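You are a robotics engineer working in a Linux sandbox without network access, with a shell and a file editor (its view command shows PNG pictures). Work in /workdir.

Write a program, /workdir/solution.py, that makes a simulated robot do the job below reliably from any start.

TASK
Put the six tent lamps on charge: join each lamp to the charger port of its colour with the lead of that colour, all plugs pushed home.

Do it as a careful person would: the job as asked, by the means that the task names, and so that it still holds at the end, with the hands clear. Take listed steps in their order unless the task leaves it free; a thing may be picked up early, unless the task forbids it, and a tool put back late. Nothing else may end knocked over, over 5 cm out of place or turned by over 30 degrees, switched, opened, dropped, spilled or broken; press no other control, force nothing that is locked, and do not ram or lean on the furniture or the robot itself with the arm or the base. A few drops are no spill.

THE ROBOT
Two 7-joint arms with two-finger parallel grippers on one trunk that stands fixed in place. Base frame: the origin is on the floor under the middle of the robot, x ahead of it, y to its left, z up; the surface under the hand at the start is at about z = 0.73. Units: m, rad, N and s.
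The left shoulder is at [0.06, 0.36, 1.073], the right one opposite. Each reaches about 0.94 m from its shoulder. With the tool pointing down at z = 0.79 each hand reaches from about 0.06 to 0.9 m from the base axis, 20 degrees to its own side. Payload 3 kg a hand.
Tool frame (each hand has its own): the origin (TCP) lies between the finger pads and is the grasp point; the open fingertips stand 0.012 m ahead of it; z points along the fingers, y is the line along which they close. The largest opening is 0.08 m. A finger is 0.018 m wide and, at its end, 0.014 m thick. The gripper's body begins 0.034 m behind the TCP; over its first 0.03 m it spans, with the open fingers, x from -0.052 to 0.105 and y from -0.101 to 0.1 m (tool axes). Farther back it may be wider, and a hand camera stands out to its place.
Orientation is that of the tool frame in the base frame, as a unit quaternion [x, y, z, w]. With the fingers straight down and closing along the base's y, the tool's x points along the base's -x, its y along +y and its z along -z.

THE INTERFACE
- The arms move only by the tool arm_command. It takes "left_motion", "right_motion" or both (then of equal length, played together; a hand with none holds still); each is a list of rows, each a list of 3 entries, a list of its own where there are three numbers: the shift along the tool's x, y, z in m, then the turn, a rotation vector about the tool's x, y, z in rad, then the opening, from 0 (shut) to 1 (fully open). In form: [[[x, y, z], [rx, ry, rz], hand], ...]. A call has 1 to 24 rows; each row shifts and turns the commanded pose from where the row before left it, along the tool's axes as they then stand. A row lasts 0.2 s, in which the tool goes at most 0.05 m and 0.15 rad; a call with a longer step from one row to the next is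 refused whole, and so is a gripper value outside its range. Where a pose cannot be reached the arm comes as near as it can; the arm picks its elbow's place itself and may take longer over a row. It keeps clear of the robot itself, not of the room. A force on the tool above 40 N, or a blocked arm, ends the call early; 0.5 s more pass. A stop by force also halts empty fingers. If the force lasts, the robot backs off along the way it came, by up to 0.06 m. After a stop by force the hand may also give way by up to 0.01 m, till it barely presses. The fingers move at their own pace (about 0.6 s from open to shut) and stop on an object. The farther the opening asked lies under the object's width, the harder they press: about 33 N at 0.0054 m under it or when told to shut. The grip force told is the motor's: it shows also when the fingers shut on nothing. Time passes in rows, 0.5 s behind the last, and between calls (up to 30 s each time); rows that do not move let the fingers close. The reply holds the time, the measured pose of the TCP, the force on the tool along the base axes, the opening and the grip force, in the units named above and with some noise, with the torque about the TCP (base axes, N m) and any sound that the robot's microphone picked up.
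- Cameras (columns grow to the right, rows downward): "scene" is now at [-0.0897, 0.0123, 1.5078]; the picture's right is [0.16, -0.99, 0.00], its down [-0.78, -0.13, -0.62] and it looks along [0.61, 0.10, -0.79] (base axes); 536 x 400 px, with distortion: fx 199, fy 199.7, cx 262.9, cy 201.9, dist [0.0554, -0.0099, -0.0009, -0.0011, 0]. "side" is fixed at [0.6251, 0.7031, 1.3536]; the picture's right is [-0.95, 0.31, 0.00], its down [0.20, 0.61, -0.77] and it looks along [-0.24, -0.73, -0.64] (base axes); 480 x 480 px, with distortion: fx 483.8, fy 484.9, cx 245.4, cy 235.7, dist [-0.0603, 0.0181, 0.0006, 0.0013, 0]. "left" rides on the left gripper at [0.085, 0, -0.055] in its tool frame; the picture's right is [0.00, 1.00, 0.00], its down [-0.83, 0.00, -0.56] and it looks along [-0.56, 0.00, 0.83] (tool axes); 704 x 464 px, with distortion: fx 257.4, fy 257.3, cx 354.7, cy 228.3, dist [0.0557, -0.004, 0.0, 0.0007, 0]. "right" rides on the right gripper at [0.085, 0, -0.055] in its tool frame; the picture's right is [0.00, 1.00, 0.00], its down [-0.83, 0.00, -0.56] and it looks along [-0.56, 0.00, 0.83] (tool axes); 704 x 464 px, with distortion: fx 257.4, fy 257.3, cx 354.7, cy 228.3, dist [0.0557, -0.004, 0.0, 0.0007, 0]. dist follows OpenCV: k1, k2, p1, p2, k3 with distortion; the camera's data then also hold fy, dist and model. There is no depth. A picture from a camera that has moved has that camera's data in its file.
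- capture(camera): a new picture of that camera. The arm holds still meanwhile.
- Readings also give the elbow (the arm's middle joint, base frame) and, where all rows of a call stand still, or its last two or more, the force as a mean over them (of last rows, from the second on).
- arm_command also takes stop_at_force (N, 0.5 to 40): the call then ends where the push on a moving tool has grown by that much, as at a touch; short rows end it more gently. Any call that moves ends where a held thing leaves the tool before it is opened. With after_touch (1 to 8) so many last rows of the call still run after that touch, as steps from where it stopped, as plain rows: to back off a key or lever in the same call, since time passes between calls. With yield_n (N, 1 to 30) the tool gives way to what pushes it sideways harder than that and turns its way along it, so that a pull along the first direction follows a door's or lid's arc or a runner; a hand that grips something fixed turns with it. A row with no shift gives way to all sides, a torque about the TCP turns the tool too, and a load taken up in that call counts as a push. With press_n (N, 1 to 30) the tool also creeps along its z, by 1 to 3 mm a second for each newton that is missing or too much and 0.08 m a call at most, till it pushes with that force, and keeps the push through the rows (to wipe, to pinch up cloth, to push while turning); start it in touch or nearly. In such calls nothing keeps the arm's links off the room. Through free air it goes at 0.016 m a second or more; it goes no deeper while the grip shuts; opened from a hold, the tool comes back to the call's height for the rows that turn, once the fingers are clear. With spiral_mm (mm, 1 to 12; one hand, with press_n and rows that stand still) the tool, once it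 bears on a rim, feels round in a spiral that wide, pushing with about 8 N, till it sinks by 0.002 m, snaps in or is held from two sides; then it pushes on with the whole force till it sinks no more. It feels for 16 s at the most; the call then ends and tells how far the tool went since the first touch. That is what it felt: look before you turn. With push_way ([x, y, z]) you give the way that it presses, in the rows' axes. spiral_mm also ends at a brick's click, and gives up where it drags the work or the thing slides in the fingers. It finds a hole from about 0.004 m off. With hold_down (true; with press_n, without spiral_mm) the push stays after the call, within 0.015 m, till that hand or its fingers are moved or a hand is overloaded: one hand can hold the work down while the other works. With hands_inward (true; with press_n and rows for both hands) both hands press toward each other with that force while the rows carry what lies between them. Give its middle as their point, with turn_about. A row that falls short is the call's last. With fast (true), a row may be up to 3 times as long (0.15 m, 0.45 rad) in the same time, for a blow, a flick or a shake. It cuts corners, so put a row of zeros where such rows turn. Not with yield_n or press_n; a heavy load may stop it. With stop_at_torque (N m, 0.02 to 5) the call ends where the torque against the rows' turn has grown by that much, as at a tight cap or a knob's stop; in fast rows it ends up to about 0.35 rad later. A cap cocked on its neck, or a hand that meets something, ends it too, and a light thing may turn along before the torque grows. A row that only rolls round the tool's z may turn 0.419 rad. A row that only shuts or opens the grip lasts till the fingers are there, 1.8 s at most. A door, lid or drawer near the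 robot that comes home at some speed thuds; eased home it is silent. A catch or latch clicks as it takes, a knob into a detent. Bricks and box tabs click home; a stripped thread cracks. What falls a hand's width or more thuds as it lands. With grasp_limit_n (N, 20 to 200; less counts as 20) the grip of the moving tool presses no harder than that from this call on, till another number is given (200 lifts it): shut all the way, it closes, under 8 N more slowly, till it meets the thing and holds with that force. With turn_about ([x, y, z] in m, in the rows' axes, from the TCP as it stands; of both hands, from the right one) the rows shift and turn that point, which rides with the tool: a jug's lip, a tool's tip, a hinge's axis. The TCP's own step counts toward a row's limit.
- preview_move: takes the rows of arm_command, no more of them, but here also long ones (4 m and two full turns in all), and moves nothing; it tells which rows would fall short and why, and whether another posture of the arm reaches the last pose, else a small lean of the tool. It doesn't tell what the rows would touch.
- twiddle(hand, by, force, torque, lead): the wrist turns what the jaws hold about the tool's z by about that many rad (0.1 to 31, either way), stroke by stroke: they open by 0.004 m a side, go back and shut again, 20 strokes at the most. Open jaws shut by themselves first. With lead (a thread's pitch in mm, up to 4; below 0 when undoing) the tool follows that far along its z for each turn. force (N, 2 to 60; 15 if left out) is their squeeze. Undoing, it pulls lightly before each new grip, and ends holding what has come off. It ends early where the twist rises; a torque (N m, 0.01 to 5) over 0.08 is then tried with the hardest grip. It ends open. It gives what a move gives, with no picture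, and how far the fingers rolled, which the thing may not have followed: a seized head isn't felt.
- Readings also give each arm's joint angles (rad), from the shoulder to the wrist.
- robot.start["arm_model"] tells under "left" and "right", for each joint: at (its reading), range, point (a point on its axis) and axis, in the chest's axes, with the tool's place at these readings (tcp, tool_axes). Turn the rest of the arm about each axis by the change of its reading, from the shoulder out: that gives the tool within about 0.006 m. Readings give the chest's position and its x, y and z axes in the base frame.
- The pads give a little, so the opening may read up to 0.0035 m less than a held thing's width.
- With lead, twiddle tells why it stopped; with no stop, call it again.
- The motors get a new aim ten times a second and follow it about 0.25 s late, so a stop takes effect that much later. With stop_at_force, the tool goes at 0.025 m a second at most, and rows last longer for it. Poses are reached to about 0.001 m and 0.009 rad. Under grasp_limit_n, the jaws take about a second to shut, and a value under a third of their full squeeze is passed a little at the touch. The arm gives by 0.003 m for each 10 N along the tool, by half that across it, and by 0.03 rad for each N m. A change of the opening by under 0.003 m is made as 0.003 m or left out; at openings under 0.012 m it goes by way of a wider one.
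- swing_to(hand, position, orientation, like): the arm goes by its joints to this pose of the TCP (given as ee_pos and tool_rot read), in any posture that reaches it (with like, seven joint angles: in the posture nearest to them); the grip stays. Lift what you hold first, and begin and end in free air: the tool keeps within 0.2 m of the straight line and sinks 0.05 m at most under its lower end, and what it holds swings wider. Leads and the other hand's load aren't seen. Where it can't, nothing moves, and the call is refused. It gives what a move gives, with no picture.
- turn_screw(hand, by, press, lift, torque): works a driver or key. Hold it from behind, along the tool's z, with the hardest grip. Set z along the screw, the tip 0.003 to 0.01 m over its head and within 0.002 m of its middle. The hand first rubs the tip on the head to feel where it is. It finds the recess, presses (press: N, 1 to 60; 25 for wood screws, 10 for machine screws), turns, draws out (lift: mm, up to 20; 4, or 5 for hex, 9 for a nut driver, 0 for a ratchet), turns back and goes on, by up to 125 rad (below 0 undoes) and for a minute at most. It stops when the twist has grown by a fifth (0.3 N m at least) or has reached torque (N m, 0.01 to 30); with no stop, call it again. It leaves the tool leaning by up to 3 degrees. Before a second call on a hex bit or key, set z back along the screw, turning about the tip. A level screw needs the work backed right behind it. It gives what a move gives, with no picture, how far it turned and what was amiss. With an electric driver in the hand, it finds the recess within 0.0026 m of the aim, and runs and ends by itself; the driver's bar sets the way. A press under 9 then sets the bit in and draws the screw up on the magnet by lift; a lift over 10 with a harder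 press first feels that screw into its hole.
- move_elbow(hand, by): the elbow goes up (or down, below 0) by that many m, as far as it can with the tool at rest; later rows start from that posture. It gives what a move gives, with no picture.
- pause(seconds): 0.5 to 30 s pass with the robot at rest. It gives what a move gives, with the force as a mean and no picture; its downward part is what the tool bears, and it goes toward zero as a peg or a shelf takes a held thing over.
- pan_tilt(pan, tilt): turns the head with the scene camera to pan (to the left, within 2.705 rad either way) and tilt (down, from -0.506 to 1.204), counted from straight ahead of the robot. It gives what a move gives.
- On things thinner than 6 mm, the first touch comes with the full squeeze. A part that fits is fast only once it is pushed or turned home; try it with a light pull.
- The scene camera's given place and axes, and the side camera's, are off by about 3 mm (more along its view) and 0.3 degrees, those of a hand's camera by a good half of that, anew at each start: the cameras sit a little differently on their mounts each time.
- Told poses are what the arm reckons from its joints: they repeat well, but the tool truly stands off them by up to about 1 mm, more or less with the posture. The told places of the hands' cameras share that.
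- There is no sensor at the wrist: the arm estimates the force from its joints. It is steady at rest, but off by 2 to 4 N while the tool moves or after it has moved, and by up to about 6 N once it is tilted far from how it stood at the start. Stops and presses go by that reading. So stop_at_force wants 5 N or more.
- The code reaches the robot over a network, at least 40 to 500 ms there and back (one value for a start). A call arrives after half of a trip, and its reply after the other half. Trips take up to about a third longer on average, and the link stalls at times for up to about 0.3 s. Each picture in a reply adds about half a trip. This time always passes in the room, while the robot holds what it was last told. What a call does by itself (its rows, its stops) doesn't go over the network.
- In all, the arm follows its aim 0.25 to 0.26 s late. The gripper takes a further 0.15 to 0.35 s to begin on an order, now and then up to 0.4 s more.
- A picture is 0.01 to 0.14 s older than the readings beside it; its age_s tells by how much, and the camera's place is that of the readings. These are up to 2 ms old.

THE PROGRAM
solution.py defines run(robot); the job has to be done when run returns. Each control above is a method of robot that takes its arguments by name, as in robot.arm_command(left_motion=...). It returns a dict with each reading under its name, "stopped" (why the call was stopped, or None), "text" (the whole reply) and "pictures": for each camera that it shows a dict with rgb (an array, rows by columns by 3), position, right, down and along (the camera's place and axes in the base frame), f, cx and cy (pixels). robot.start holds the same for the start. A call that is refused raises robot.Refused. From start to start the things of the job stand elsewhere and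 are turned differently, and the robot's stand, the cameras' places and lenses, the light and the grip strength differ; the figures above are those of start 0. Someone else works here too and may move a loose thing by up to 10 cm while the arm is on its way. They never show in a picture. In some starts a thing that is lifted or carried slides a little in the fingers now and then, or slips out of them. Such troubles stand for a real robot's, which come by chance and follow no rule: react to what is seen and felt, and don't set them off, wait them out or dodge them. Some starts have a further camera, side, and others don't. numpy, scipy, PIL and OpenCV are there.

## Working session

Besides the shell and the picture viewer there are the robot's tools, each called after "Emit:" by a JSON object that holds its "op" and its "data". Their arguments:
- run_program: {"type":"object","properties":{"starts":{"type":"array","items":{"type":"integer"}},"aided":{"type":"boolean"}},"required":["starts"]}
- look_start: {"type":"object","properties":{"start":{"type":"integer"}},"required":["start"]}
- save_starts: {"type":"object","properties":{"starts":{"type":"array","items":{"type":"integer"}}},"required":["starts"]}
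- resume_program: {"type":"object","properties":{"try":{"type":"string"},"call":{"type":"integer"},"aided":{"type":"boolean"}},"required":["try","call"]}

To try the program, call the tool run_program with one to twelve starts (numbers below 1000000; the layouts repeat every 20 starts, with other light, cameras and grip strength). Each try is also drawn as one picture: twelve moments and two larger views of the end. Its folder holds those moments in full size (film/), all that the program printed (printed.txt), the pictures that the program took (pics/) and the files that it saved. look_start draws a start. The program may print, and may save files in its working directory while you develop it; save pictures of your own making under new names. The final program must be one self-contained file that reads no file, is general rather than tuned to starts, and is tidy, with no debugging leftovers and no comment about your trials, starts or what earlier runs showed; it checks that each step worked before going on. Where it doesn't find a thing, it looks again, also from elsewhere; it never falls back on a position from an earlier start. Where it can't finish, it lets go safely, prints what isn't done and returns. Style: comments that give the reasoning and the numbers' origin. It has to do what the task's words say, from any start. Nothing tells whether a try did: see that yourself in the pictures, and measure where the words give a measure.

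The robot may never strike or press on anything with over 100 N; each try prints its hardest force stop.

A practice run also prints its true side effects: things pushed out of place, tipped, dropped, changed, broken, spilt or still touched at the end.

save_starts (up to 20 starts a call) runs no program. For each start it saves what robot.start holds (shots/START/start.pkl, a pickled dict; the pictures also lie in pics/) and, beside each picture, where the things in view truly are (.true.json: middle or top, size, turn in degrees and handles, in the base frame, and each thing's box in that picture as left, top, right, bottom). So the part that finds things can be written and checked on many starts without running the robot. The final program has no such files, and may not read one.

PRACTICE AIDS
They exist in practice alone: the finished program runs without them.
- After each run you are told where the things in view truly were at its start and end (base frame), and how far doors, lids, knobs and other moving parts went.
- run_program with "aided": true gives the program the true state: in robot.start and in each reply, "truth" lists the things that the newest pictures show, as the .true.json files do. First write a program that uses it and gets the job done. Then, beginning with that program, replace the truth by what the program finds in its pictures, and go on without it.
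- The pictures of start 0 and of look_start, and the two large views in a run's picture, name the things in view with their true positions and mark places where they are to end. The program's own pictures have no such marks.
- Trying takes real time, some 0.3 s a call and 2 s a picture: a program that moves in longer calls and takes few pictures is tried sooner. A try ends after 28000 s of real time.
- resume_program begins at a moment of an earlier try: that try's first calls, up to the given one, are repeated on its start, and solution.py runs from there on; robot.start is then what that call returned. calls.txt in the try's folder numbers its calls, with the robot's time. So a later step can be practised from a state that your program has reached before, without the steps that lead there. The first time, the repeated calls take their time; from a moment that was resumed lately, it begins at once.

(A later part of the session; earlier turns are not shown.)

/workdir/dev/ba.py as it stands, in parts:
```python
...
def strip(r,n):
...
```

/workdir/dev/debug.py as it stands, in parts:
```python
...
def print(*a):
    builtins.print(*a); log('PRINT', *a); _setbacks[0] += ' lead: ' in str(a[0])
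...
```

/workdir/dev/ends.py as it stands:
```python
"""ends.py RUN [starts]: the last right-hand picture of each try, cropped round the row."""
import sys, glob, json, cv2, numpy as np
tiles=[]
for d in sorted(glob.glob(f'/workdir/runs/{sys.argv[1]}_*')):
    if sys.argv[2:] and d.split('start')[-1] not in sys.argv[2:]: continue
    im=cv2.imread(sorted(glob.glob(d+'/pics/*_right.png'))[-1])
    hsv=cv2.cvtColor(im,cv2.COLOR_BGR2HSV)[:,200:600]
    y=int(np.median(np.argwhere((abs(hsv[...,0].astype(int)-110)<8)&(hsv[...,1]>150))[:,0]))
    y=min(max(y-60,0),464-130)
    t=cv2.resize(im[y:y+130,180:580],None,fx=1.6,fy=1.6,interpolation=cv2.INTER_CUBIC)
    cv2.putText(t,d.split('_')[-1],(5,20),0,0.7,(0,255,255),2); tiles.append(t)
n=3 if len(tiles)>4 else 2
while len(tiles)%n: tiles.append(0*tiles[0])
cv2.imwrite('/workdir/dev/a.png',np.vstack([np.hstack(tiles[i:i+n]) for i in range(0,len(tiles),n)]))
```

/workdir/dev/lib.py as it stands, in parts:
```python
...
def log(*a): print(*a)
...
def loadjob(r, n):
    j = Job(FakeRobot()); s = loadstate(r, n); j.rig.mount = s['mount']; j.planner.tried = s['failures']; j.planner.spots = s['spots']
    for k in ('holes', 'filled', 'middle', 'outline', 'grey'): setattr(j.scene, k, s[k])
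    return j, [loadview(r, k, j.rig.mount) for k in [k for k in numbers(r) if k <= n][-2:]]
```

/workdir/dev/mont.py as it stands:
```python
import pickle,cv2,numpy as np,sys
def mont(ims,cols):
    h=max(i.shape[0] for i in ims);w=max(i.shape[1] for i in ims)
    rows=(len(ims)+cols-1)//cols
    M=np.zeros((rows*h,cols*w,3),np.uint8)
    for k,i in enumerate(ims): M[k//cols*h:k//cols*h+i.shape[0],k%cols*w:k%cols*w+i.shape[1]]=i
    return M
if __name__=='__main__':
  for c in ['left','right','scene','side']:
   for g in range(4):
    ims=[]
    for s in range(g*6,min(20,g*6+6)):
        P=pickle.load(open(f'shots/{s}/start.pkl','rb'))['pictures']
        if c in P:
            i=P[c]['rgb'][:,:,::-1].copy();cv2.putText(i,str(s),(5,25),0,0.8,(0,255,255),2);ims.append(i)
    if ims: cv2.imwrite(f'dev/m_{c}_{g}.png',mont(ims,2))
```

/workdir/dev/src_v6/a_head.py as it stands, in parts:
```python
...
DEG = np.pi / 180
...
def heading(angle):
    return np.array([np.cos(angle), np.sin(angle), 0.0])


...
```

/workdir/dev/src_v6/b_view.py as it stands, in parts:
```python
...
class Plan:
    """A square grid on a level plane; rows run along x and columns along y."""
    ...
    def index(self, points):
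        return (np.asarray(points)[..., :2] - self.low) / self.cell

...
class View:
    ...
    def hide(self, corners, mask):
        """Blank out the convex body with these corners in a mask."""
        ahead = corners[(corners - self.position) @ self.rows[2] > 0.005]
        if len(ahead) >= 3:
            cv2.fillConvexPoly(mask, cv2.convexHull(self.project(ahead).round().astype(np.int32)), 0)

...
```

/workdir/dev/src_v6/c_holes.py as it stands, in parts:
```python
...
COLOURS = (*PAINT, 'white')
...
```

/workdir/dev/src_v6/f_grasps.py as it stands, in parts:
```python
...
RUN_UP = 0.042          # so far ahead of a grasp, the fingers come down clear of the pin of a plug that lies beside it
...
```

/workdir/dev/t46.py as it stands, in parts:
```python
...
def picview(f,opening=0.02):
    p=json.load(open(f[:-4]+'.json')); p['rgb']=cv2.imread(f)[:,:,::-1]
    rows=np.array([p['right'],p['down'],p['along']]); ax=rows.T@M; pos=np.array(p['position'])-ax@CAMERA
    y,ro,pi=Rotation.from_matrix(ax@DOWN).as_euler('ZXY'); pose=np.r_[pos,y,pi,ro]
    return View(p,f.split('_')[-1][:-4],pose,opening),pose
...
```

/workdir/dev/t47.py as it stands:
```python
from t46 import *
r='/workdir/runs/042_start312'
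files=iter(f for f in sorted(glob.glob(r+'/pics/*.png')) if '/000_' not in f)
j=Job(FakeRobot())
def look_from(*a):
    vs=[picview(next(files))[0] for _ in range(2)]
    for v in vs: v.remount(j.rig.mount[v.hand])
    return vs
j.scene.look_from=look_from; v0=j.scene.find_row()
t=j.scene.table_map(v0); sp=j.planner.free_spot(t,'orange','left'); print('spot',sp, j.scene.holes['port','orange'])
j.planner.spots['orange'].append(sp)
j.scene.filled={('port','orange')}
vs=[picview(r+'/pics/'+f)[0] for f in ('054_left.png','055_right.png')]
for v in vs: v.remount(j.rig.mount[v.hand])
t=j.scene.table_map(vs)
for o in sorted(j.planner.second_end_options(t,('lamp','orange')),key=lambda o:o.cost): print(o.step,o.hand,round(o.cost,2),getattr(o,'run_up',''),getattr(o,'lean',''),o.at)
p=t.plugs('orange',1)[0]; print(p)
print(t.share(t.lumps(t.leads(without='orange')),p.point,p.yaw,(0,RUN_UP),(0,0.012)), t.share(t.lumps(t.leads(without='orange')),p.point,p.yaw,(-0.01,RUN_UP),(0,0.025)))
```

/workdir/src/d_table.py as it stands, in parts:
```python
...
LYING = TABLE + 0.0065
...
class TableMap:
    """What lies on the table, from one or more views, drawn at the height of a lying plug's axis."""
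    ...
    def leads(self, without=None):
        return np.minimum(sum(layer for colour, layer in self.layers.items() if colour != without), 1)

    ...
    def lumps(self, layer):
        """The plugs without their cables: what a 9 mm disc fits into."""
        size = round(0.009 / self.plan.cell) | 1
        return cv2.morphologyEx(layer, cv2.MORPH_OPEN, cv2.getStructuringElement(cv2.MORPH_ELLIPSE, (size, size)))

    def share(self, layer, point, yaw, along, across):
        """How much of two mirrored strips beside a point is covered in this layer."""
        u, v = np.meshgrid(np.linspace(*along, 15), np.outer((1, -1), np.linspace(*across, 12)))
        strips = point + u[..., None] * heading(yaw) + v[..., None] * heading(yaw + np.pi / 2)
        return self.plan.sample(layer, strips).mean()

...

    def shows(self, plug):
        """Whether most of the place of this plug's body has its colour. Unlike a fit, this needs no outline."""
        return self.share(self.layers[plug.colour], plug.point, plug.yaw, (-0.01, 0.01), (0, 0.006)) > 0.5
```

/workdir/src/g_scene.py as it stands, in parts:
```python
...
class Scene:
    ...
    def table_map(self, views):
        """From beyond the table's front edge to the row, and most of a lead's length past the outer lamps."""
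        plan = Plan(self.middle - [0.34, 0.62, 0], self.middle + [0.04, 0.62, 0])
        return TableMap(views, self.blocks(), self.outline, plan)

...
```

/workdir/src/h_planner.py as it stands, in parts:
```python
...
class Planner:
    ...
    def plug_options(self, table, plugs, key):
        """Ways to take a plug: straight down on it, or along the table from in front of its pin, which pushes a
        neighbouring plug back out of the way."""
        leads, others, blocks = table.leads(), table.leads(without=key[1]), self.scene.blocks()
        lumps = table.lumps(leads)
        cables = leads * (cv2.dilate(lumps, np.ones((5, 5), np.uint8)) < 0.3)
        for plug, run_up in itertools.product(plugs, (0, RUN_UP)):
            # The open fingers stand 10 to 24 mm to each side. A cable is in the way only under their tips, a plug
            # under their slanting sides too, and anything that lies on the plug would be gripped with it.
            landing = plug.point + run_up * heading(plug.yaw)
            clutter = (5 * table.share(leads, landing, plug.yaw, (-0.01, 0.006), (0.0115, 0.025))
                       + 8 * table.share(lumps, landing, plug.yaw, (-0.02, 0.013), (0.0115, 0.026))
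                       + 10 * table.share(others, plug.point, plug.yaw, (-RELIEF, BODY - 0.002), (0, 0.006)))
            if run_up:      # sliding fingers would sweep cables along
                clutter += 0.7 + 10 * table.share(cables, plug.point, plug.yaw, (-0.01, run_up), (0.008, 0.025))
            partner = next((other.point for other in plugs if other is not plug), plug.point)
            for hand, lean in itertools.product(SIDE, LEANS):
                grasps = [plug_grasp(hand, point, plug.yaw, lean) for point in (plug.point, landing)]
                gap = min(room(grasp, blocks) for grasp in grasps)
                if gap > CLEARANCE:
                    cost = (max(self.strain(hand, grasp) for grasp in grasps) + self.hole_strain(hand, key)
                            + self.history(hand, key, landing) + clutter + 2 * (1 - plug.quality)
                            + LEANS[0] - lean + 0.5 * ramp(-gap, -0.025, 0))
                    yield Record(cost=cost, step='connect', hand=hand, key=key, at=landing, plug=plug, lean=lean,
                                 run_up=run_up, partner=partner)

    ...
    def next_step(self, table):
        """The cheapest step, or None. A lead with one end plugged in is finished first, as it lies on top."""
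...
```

```bash
cd /workdir/dev; cat > t48.py <<'E'
from lib import *
import re
for r in sum([sorted(glob.glob(f'/workdir/runs/{a}_*')) for a in sys.argv[1:]],[]):
    name=r.split('/')[-1]; L=open(r+'/log.txt').read().split('\n')
    S=[i for i,l in enumerate(L) if l.startswith('STEP')]
    for a,b in zip(S,S[1:]):
        l=L[a]
        if 'SLIDE' not in l: continue
        j,v=loadjob(name,int(l.split()[-1])); t=j.scene.table_map(v); o=j.planner.next_step(t)
        if not getattr(o,'run_up',0): print(name,'other'); continue
        p=o.plug; ot=t.leads(without=p.colour)
        print(name,l.split()[-1],o.key,f'cost {o.cost:.2f} lumps {t.share(t.lumps(ot),p.point,p.yaw,(-0.01,RUN_UP),(0,0.025)):.3f}',[x.strip() for x in L[a:b] if x.startswith(('PRINT','same_plug'))],flush=True)
E
(timeout 560 python3 t48.py 026 028 > o1.txt 2>&1 &); timeout 560 python3 t48.py 027 036 > o2.txt 2>&1; sleep 20; cat o1.txt o2.txt | cut -c1-260
```

```text
028_start1 149 ('lamp', 'green') cost 1.09 lumps 0.006 ['same_plug [0.  0.2] -1 q0.96', 'same_plug [1.2 0.2] 1 q0.91']
028_start1 234 ('port', 'yellow') cost 1.37 lumps 0.000 ['same_plug [-0.7 -0.6] -1 q0.95', 'same_plug [0.5 0.3] -0 q0.94']
028_start11 149 ('port', 'green') cost 1.09 lumps 0.000 ['same_plug [1.1 1.1] -1 q0.96', 'same_plug [ 0.4 -0.1] 0 q0.88']
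028_start12 154 ('lamp', 'white') cost 1.59 lumps 0.000 ['same_plug [-0.4  0.3] -0 q0.92', 'same_plug NONE']
028_start20 75 ('port', 'yellow') cost 1.51 lumps 0.000 ['same_plug [ 1.  -0.5] -0 q0.93', 'same_plug [0.5 0.6] 1 q0.94']
028_start20 261 ('port', 'white') cost 4.39 lumps 0.000 ['same_plug [ 0.2 -1.7] 1 q0.92', 'same_plug [ 0.2 -1.4] -2 q0.66']
028_start20 342 ('port', 'red') cost 1.51 lumps 0.000 ['same_plug [ 0.3 -0.1] 1 q0.88', 'same_plug [12.5  0.6] -5 q0.89', 'same_plug [13.2  0.2] -4 q0.79']
028_start28 282 ('port', 'yellow') cost 2.56 lumps 0.000 ['same_plug [ 0. -1.] 1 q0.96', 'same_plug [-0.   0.2] 8 q0.90', 'PRINT yellow lead: the lead slipped out']
028_start28 303 ('port', 'yellow') cost 2.42 lumps 0.000 ['same_plug [ 0.6 -0.9] 2 q0.96', 'same_plug [-0.7  0.7] -0 q0.92']
028_start34 131 ('port', 'yellow') cost 1.14 lumps 0.000 ['same_plug [ 2.5 -0.6] 3 q0.95', 'same_plug [0.3 0.7] 2 q0.94']
028_start35 74 ('lamp', 'orange') cost 2.33 lumps 0.005 ['same_plug [-0.7  0.4] 2 q0.93', 'same_plug NONE', 'PRINT orange lead: the jaws closed on the wrong width']
028_start35 93 ('lamp', 'orange') cost 1.04 lumps 0.012 ['same_plug [-0.4 -0.3] -1 q0.94', 'same_plug [ 0.2 -0.6] 0 q0.95']
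028_start35 179 ('port', 'yellow') cost 1.42 lumps 0.000 ['same_plug [ 0.4 -1.9] -1 q0.93', 'same_plug [0.6 0.3] 1 q0.90']
028_start35 238 ('port', 'white') cost 1.95 lumps 0.000 ['same_plug [0.4 0. ] -2 q0.81', 'same_plug [ 0.8 -0. ] 1 q0.68']
028_start35 410 ('lamp', 'blue') cost 0.83 lumps 0.000 ['same_plug [1.4 2.1] -1 q0.96', 'PRINT blue lead: something is under the fingers']
028_start36 355 ('port', 'orange') cost 1.92 lumps 0.000 ['same_plug [-0.4  0.6] -1 q0.91', 'PRINT orange lead: something is under the fingers']
028_start36 388 ('port', 'orange') cost 1.25 lumps 0.000 ['same_plug [-1.2  1.2] -2 q0.94', 'same_plug [13.5 -4.8] -7 q0.89', 'same_plug [12.5 -5. ] -4 q0.93', 'PRINT orange lead: the port was not felt']
028_start9 71 ('port', 'orange') cost 1.44 lumps 0.000 ['same_plug [-0.8  0.8] 1 q0.95', 'same_plug [1.1 0.7] -2 q0.87']
027_start64 200 ('port', 'yellow') cost 3.65 lumps 0.000 ['same_plug [1.1 0.5] 1 q0.95', 'same_plug [0.1 0.2] 2 q0.91']
027_start65 309 ('lamp', 'yellow') cost 1.65 lumps 0.033 ['same_plug [1.5 2.4] -2 q0.95', 'same_plug [ 1.2 -5.5] 3 q0.89', 'PRINT yellow lead: something is under the fingers']
027_start65 354 ('port', 'white') cost 1.52 lumps 0.000 ['same_plug [-1.1 -1.5] 1 q0.87', 'same_plug NONE', 'PRINT white lead: the port was not felt']
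027_start66 250 ('port', 'green') cost 4.19 lumps 0.000 ['same_plug [0.1 2.1] -1 q0.96', 'same_plug [ 1.2 -0.2] -0 q0.81']
027_start70 260 ('port', 'yellow') cost 2.05 lumps 0.000 ['same_plug [-0.2 -1.8] -3 q0.94', 'same_plug [-3.1  9.1] 7 q0.87', 'same_plug [-3.4  6.7] 3 q0.86']
027_start73 44 ('lamp', 'green') cost 0.87 lumps 0.023 ['same_plug [-0.3  0.2] 1 q0.96', 'same_plug [4.7 1.5] 4 q0.80']
027_start73 71 ('port', 'orange') cost 1.17 lumps 0.000 ['same_plug [0.  1.8] -0 q0.95', 'same_plug [-0.3 -1.8] 0 q0.92']
027_start77 257 ('port', 'orange') cost 7.23 lumps 0.000 ['same_plug [0.5 2.3] -1 q0.95', 'same_plug [ 0.3 -0. ] 0 q0.94']
027_start79 12 ('port', 'green') cost 1.72 lumps 0.000 ['same_plug [-0.5  1.5] -1 q0.96', 'same_plug [0.  0.1] -1 q0.93']
027_start79 44 ('lamp', 'green') cost 1.06 lumps 0.087 ['same_plug [-0.1 -0. ] 1 q0.97', 'same_plug [0.1 0.6] -0 q0.92']
027_start79 72 ('port', 'orange') cost 1.54 lumps 0.000 ['same_plug [-0.3  2.5] 1 q0.92', 'same_plug [ 0.3 -2.3] 0 q0.93']
027_start79 262 ('port', 'yellow') cost 1.18 lumps 0.000 ['same_plug [-0.8 -1.1] 1 q0.95', 'same_plug [ 6.4 18.2] -3 q0.72', 'same_plug [ 6.6 13.2] -1 q0.73', 'PRINT yellow lead: the port was not felt']
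027_start82 290 ('port', 'orange') cost 6.08 lumps 0.000 ['same_plug [0.3 2.3] 2 q0.93', 'same_plug [-1.4 -0.4] 2 q0.86']
027_start82 351 ('port', 'green') cost 2.48 lumps 0.000 ['same_plug [1.1 0.8] -0 q0.97', 'same_plug [0.9 0. ] -0 q0.92']
036_start202 240 ('port', 'red') cost 3.08 lumps 0.000 ['same_plug [-0.3  2.2] -0 q0.97', 'same_plug [ 0.5 -1.1] 1 q0.91']
036_start202 315 ('port', 'green') cost 4.99 lumps 0.000 ['same_plug [1.1 1.4] -1 q0.93', 'same_plug [0.2 0.2] -0 q0.92']
036_start202 391 ('port', 'orange') cost 2.56 lumps 0.000 ['same_plug [0.4 1.2] -1 q0.90', 'same_plug [0.8 0. ] -6 q0.87']
036_start210 195 ('port', 'yellow') cost 2.03 lumps 0.000 ['same_plug [ 1.6 -1.6] 1 q0.92', 'same_plug [-7.6 14.8] 0 q0.87', 'same_plug [-4.5  9.2] 4 q0.90', 'PRINT yellow lead: the port was not felt']
036_start212 44 ('lamp', 'orange') cost 1.53 lumps 0.108 ['same_plug [ 0.7 -0.4] 1 q0.89', 'same_plug [0.1 6. ] -3 q0.93', 'same_plug [0.3 3.5] -1 q0.93']
036_start213 271 ('port', 'white') cost 1.75 lumps 0.000 ['same_plug [ 1.9 -2. ] -4 q0.87', 'same_plug [ 0.9 -5.8] -4 q0.76', 'same_plug NONE', 'PRINT white lead: the plug did not go home']
036_start214 132 ('port', 'yellow') cost 1.27 lumps 0.000 ['same_plug [1.9 0.6] 5 q0.92', 'same_plug [-0.3  0.1] 1 q0.90']
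036_start214 289 ('port', 'blue') cost 1.61 lumps 0.000 ['same_plug [ 0.2 -0.1] 1 q0.90', 'same_plug [-3.1  9.6] -1 q0.84', 'same_plug NONE', 'PRINT blue lead: the port was not felt']
036_start215 74 ('lamp', 'orange') cost 2.72 lumps 0.001 ['same_plug [-0.7 -0.3] 0 q0.96', 'PRINT orange lead: something is under the fingers']
036_start215 272 ('port', 'white') cost 1.15 lumps 0.000 ['same_plug [ 0.9 -0.5] 1 q0.91', 'same_plug [ 0.4 -0.4] -0 q0.74']
036_start217 284 ('port', 'orange') cost 3.67 lumps 0.000 ['same_plug [0.4 2.3] -1 q0.92', 'same_plug [-0.2 -0.3] 1 q0.93']
036_start219 44 ('lamp', 'green') cost 0.86 lumps 0.001 ['same_plug [1.2 0.4] 1 q0.96', 'same_plug [5.2 2.8] 1 q0.91', 'same_plug [1.9 1.3] 1 q0.88']
036_start219 75 ('port', 'orange') cost 1.18 lumps 0.000 ['same_plug [1.  1.1] -0 q0.94', 'same_plug [-0.3  0.3] 1 q0.90']
036_start219 273 ('port', 'yellow') cost 1.15 lumps 0.000 ['same_plug [ 0.  -0.8] 1 q0.92', 'same_plug NONE', 'PRINT yellow lead: the port was not felt']
```

```bash
cd /workdir; python3 - <<'E'
p='src/d_table.py'
s=open(p).read()
old=s[s.index("    def shows(self, plug):"):]
s=s.replace(old,'''    def shows(self, plug):
        """Whether this plug's colour prevails in the 25 x 20 mm that the pads would close on. Unlike a fit, this
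        needs no outline, which a neighbour and the fingers' shadow may hide."""
        own, others = (self.share(layer, plug.point, plug.yaw, (-0.016, 0.009), (0, 0.01))
                       for layer in (self.layers[plug.colour], self.leads(without=plug.colour)))
        return own > others
''')
open(p,'w').write(s)
p='src/h_planner.py'
s=open(p).read()
old='''            if run_up:      # sliding fingers would sweep cables along
                clutter += 0.7 + 10 * table.share(cables, plug.point, plug.yaw, (-0.01, run_up), (0.008, 0.025))
'''
new='''            if run_up:      # sliding fingers would sweep cables along, and could get another lead's plug between them
                clutter += (0.7 + 10 * table.share(cables, plug.point, plug.yaw, (-0.01, run_up), (0.008, 0.025))
                            + 15 * table.share(lumps * others, plug.point, plug.yaw, (-0.01, run_up), (0, 0.025)))
'''
assert old in s
open(p,'w').write(s.replace(old,new))
E
cd dev; python3 t47.py | head -5; cat > t49.py <<'E'
from t46 import *
for r in sorted(glob.glob(f'/workdir/runs/{sys.argv[1]}')):
    for f in sorted(glob.glob(r+'/pics/*_left.png')+glob.glob(r+'/pics/*_right.png')):
        v,pose=picview(f)
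        if pose[2]>0.752 or pose[4]<30*DEG: continue
        yaw=pose[3]+np.pi; point=np.append((pose[:3]+0.006*heading(yaw))[:2],LYING)
        t=TableMap([v],[],np.array([[0,-1],[1,-1],[1,1],[0,1.]]),Plan(point-0.06,point+0.06,0.0005))
        s={c:round(float(t.share(t.layers[c],point,yaw,(-0.016,0.009),(0,0.01))),2) for c in COLOURS}
        s={c:x for c,x in s.items() if x>0.02}
        if max(s.values(),default=0)<0.42 or len(s)>1: print(r[-8:],f[-13:],s,flush=True)
E
(python3 t49.py '036_*' > o1.txt &) ; python3 t49.py '042_*'; sleep 10; cat o1.txt
```

```text
spot namespace(cost=np.float64(0.5159510925859179), point=array([0.3601, 0.0405, 0.7365]), yaw=np.float64(2.6078844619505315), side=1, knot=0.0) [ 0.5801 -0.0895  0.799 ]
lay_again left 4.5   [ 0.5801 -0.0895  0.799 ]
lay_again right 4.5   [ 0.5801 -0.0895  0.799 ]
connect right 5.08 0.042 0.6108652381980153 [0.3381 0.0401 0.7365]
connect left 5.15 0.042 0.7853981633974483 [0.3381 0.0401 0.7365]
start312 063_right.png {'yellow': 0.27}
start313 /318_left.png {'white': 0.35}
start319 285_right.png {'white': 0.39}
start319 /316_left.png {'yellow': 0.25, 'white': 0.05}
start330 279_right.png {'white': 0.4}
start336 /162_left.png {'white': 0.41}
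start210 203_right.png {'white': 0.41}
start210 /235_left.png {'yellow': 0.35, 'white': 0.04}
start214 /339_left.png {'blue': 0.43, 'white': 0.06}
start214 /341_left.png {'blue': 0.39, 'white': 0.06}
start219 /320_left.png {'yellow': 0.19, 'white': 0.05}
```

```bash
cd /workdir; python3 dev/ends.py 042; cat src/[a-y]_*.py > solution.py; python3 -m py_compile solution.py && rm -rf __pycache__; awk 'length>120' solution.py; sed -n '/def pick_plug/,/self.hold = hold_of/p' solution.py
```

```text
    def pick_plug(self, option):
        """Take a lying plug. It is looked at from close by, and again between the fingers, because someone may have
        moved it and because the hand can shift it by its cable on the way there."""
        rig, scene, hand, plug = self.rig, self.scene, option.hand, option.plug

        def grasp(ahead=0.0):
            pose = plug_grasp(hand, plug.point + ahead * heading(plug.yaw), plug.yaw, option.lean)
            pose[3] = rig.aim[hand][3] + wrapped(pose[3] - rig.aim[hand][3])
            return pose

        self.approach(hand, backed_off(plug_grasp(hand, plug.point, plug.yaw, option.lean), 0.065), PLUG_OPENING)
        plug = scene.close_up(hand, plug.point).same_plug(plug, 0.012)      # farther off, its room is judged anew
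        must(plug, 'the plug is not where it was')
        self.feel_down(hand, grasp(option.run_up))
        if option.run_up:
            self.feel_to(hand, shifted(grasp(), 0.0005 * UP))
        for _ in range(2):
            close_up = scene.close_up(hand, plug.point)
            before, now = plug, close_up.same_plug(plug, 0.03 if option.run_up else 0.02)
            # In the fingers' shadow a poor fit misleads, but by no more than 4 mm.
            if now and (now.quality > 0.82 or np.linalg.norm(now.point - plug.point) > 0.005):
                plug = now
            must(close_up.shows(plug), 'the plug is not between the fingers')
            if np.linalg.norm(plug.point - before.point) < 0.0025:      # within the room that the fingertips have
                break
            if option.run_up:
                self.feel_to(hand, shifted(grasp(), 0.0005 * UP))
            else:
                rig.move_by(hand, 0.004 * UP)
                self.feel_down(hand, grasp(), 0.005)
        self.close(hand, PLUG_WIDTHS)
        self.hold = hold_of(plug.point, plug.yaw, rig.pose(hand))
```

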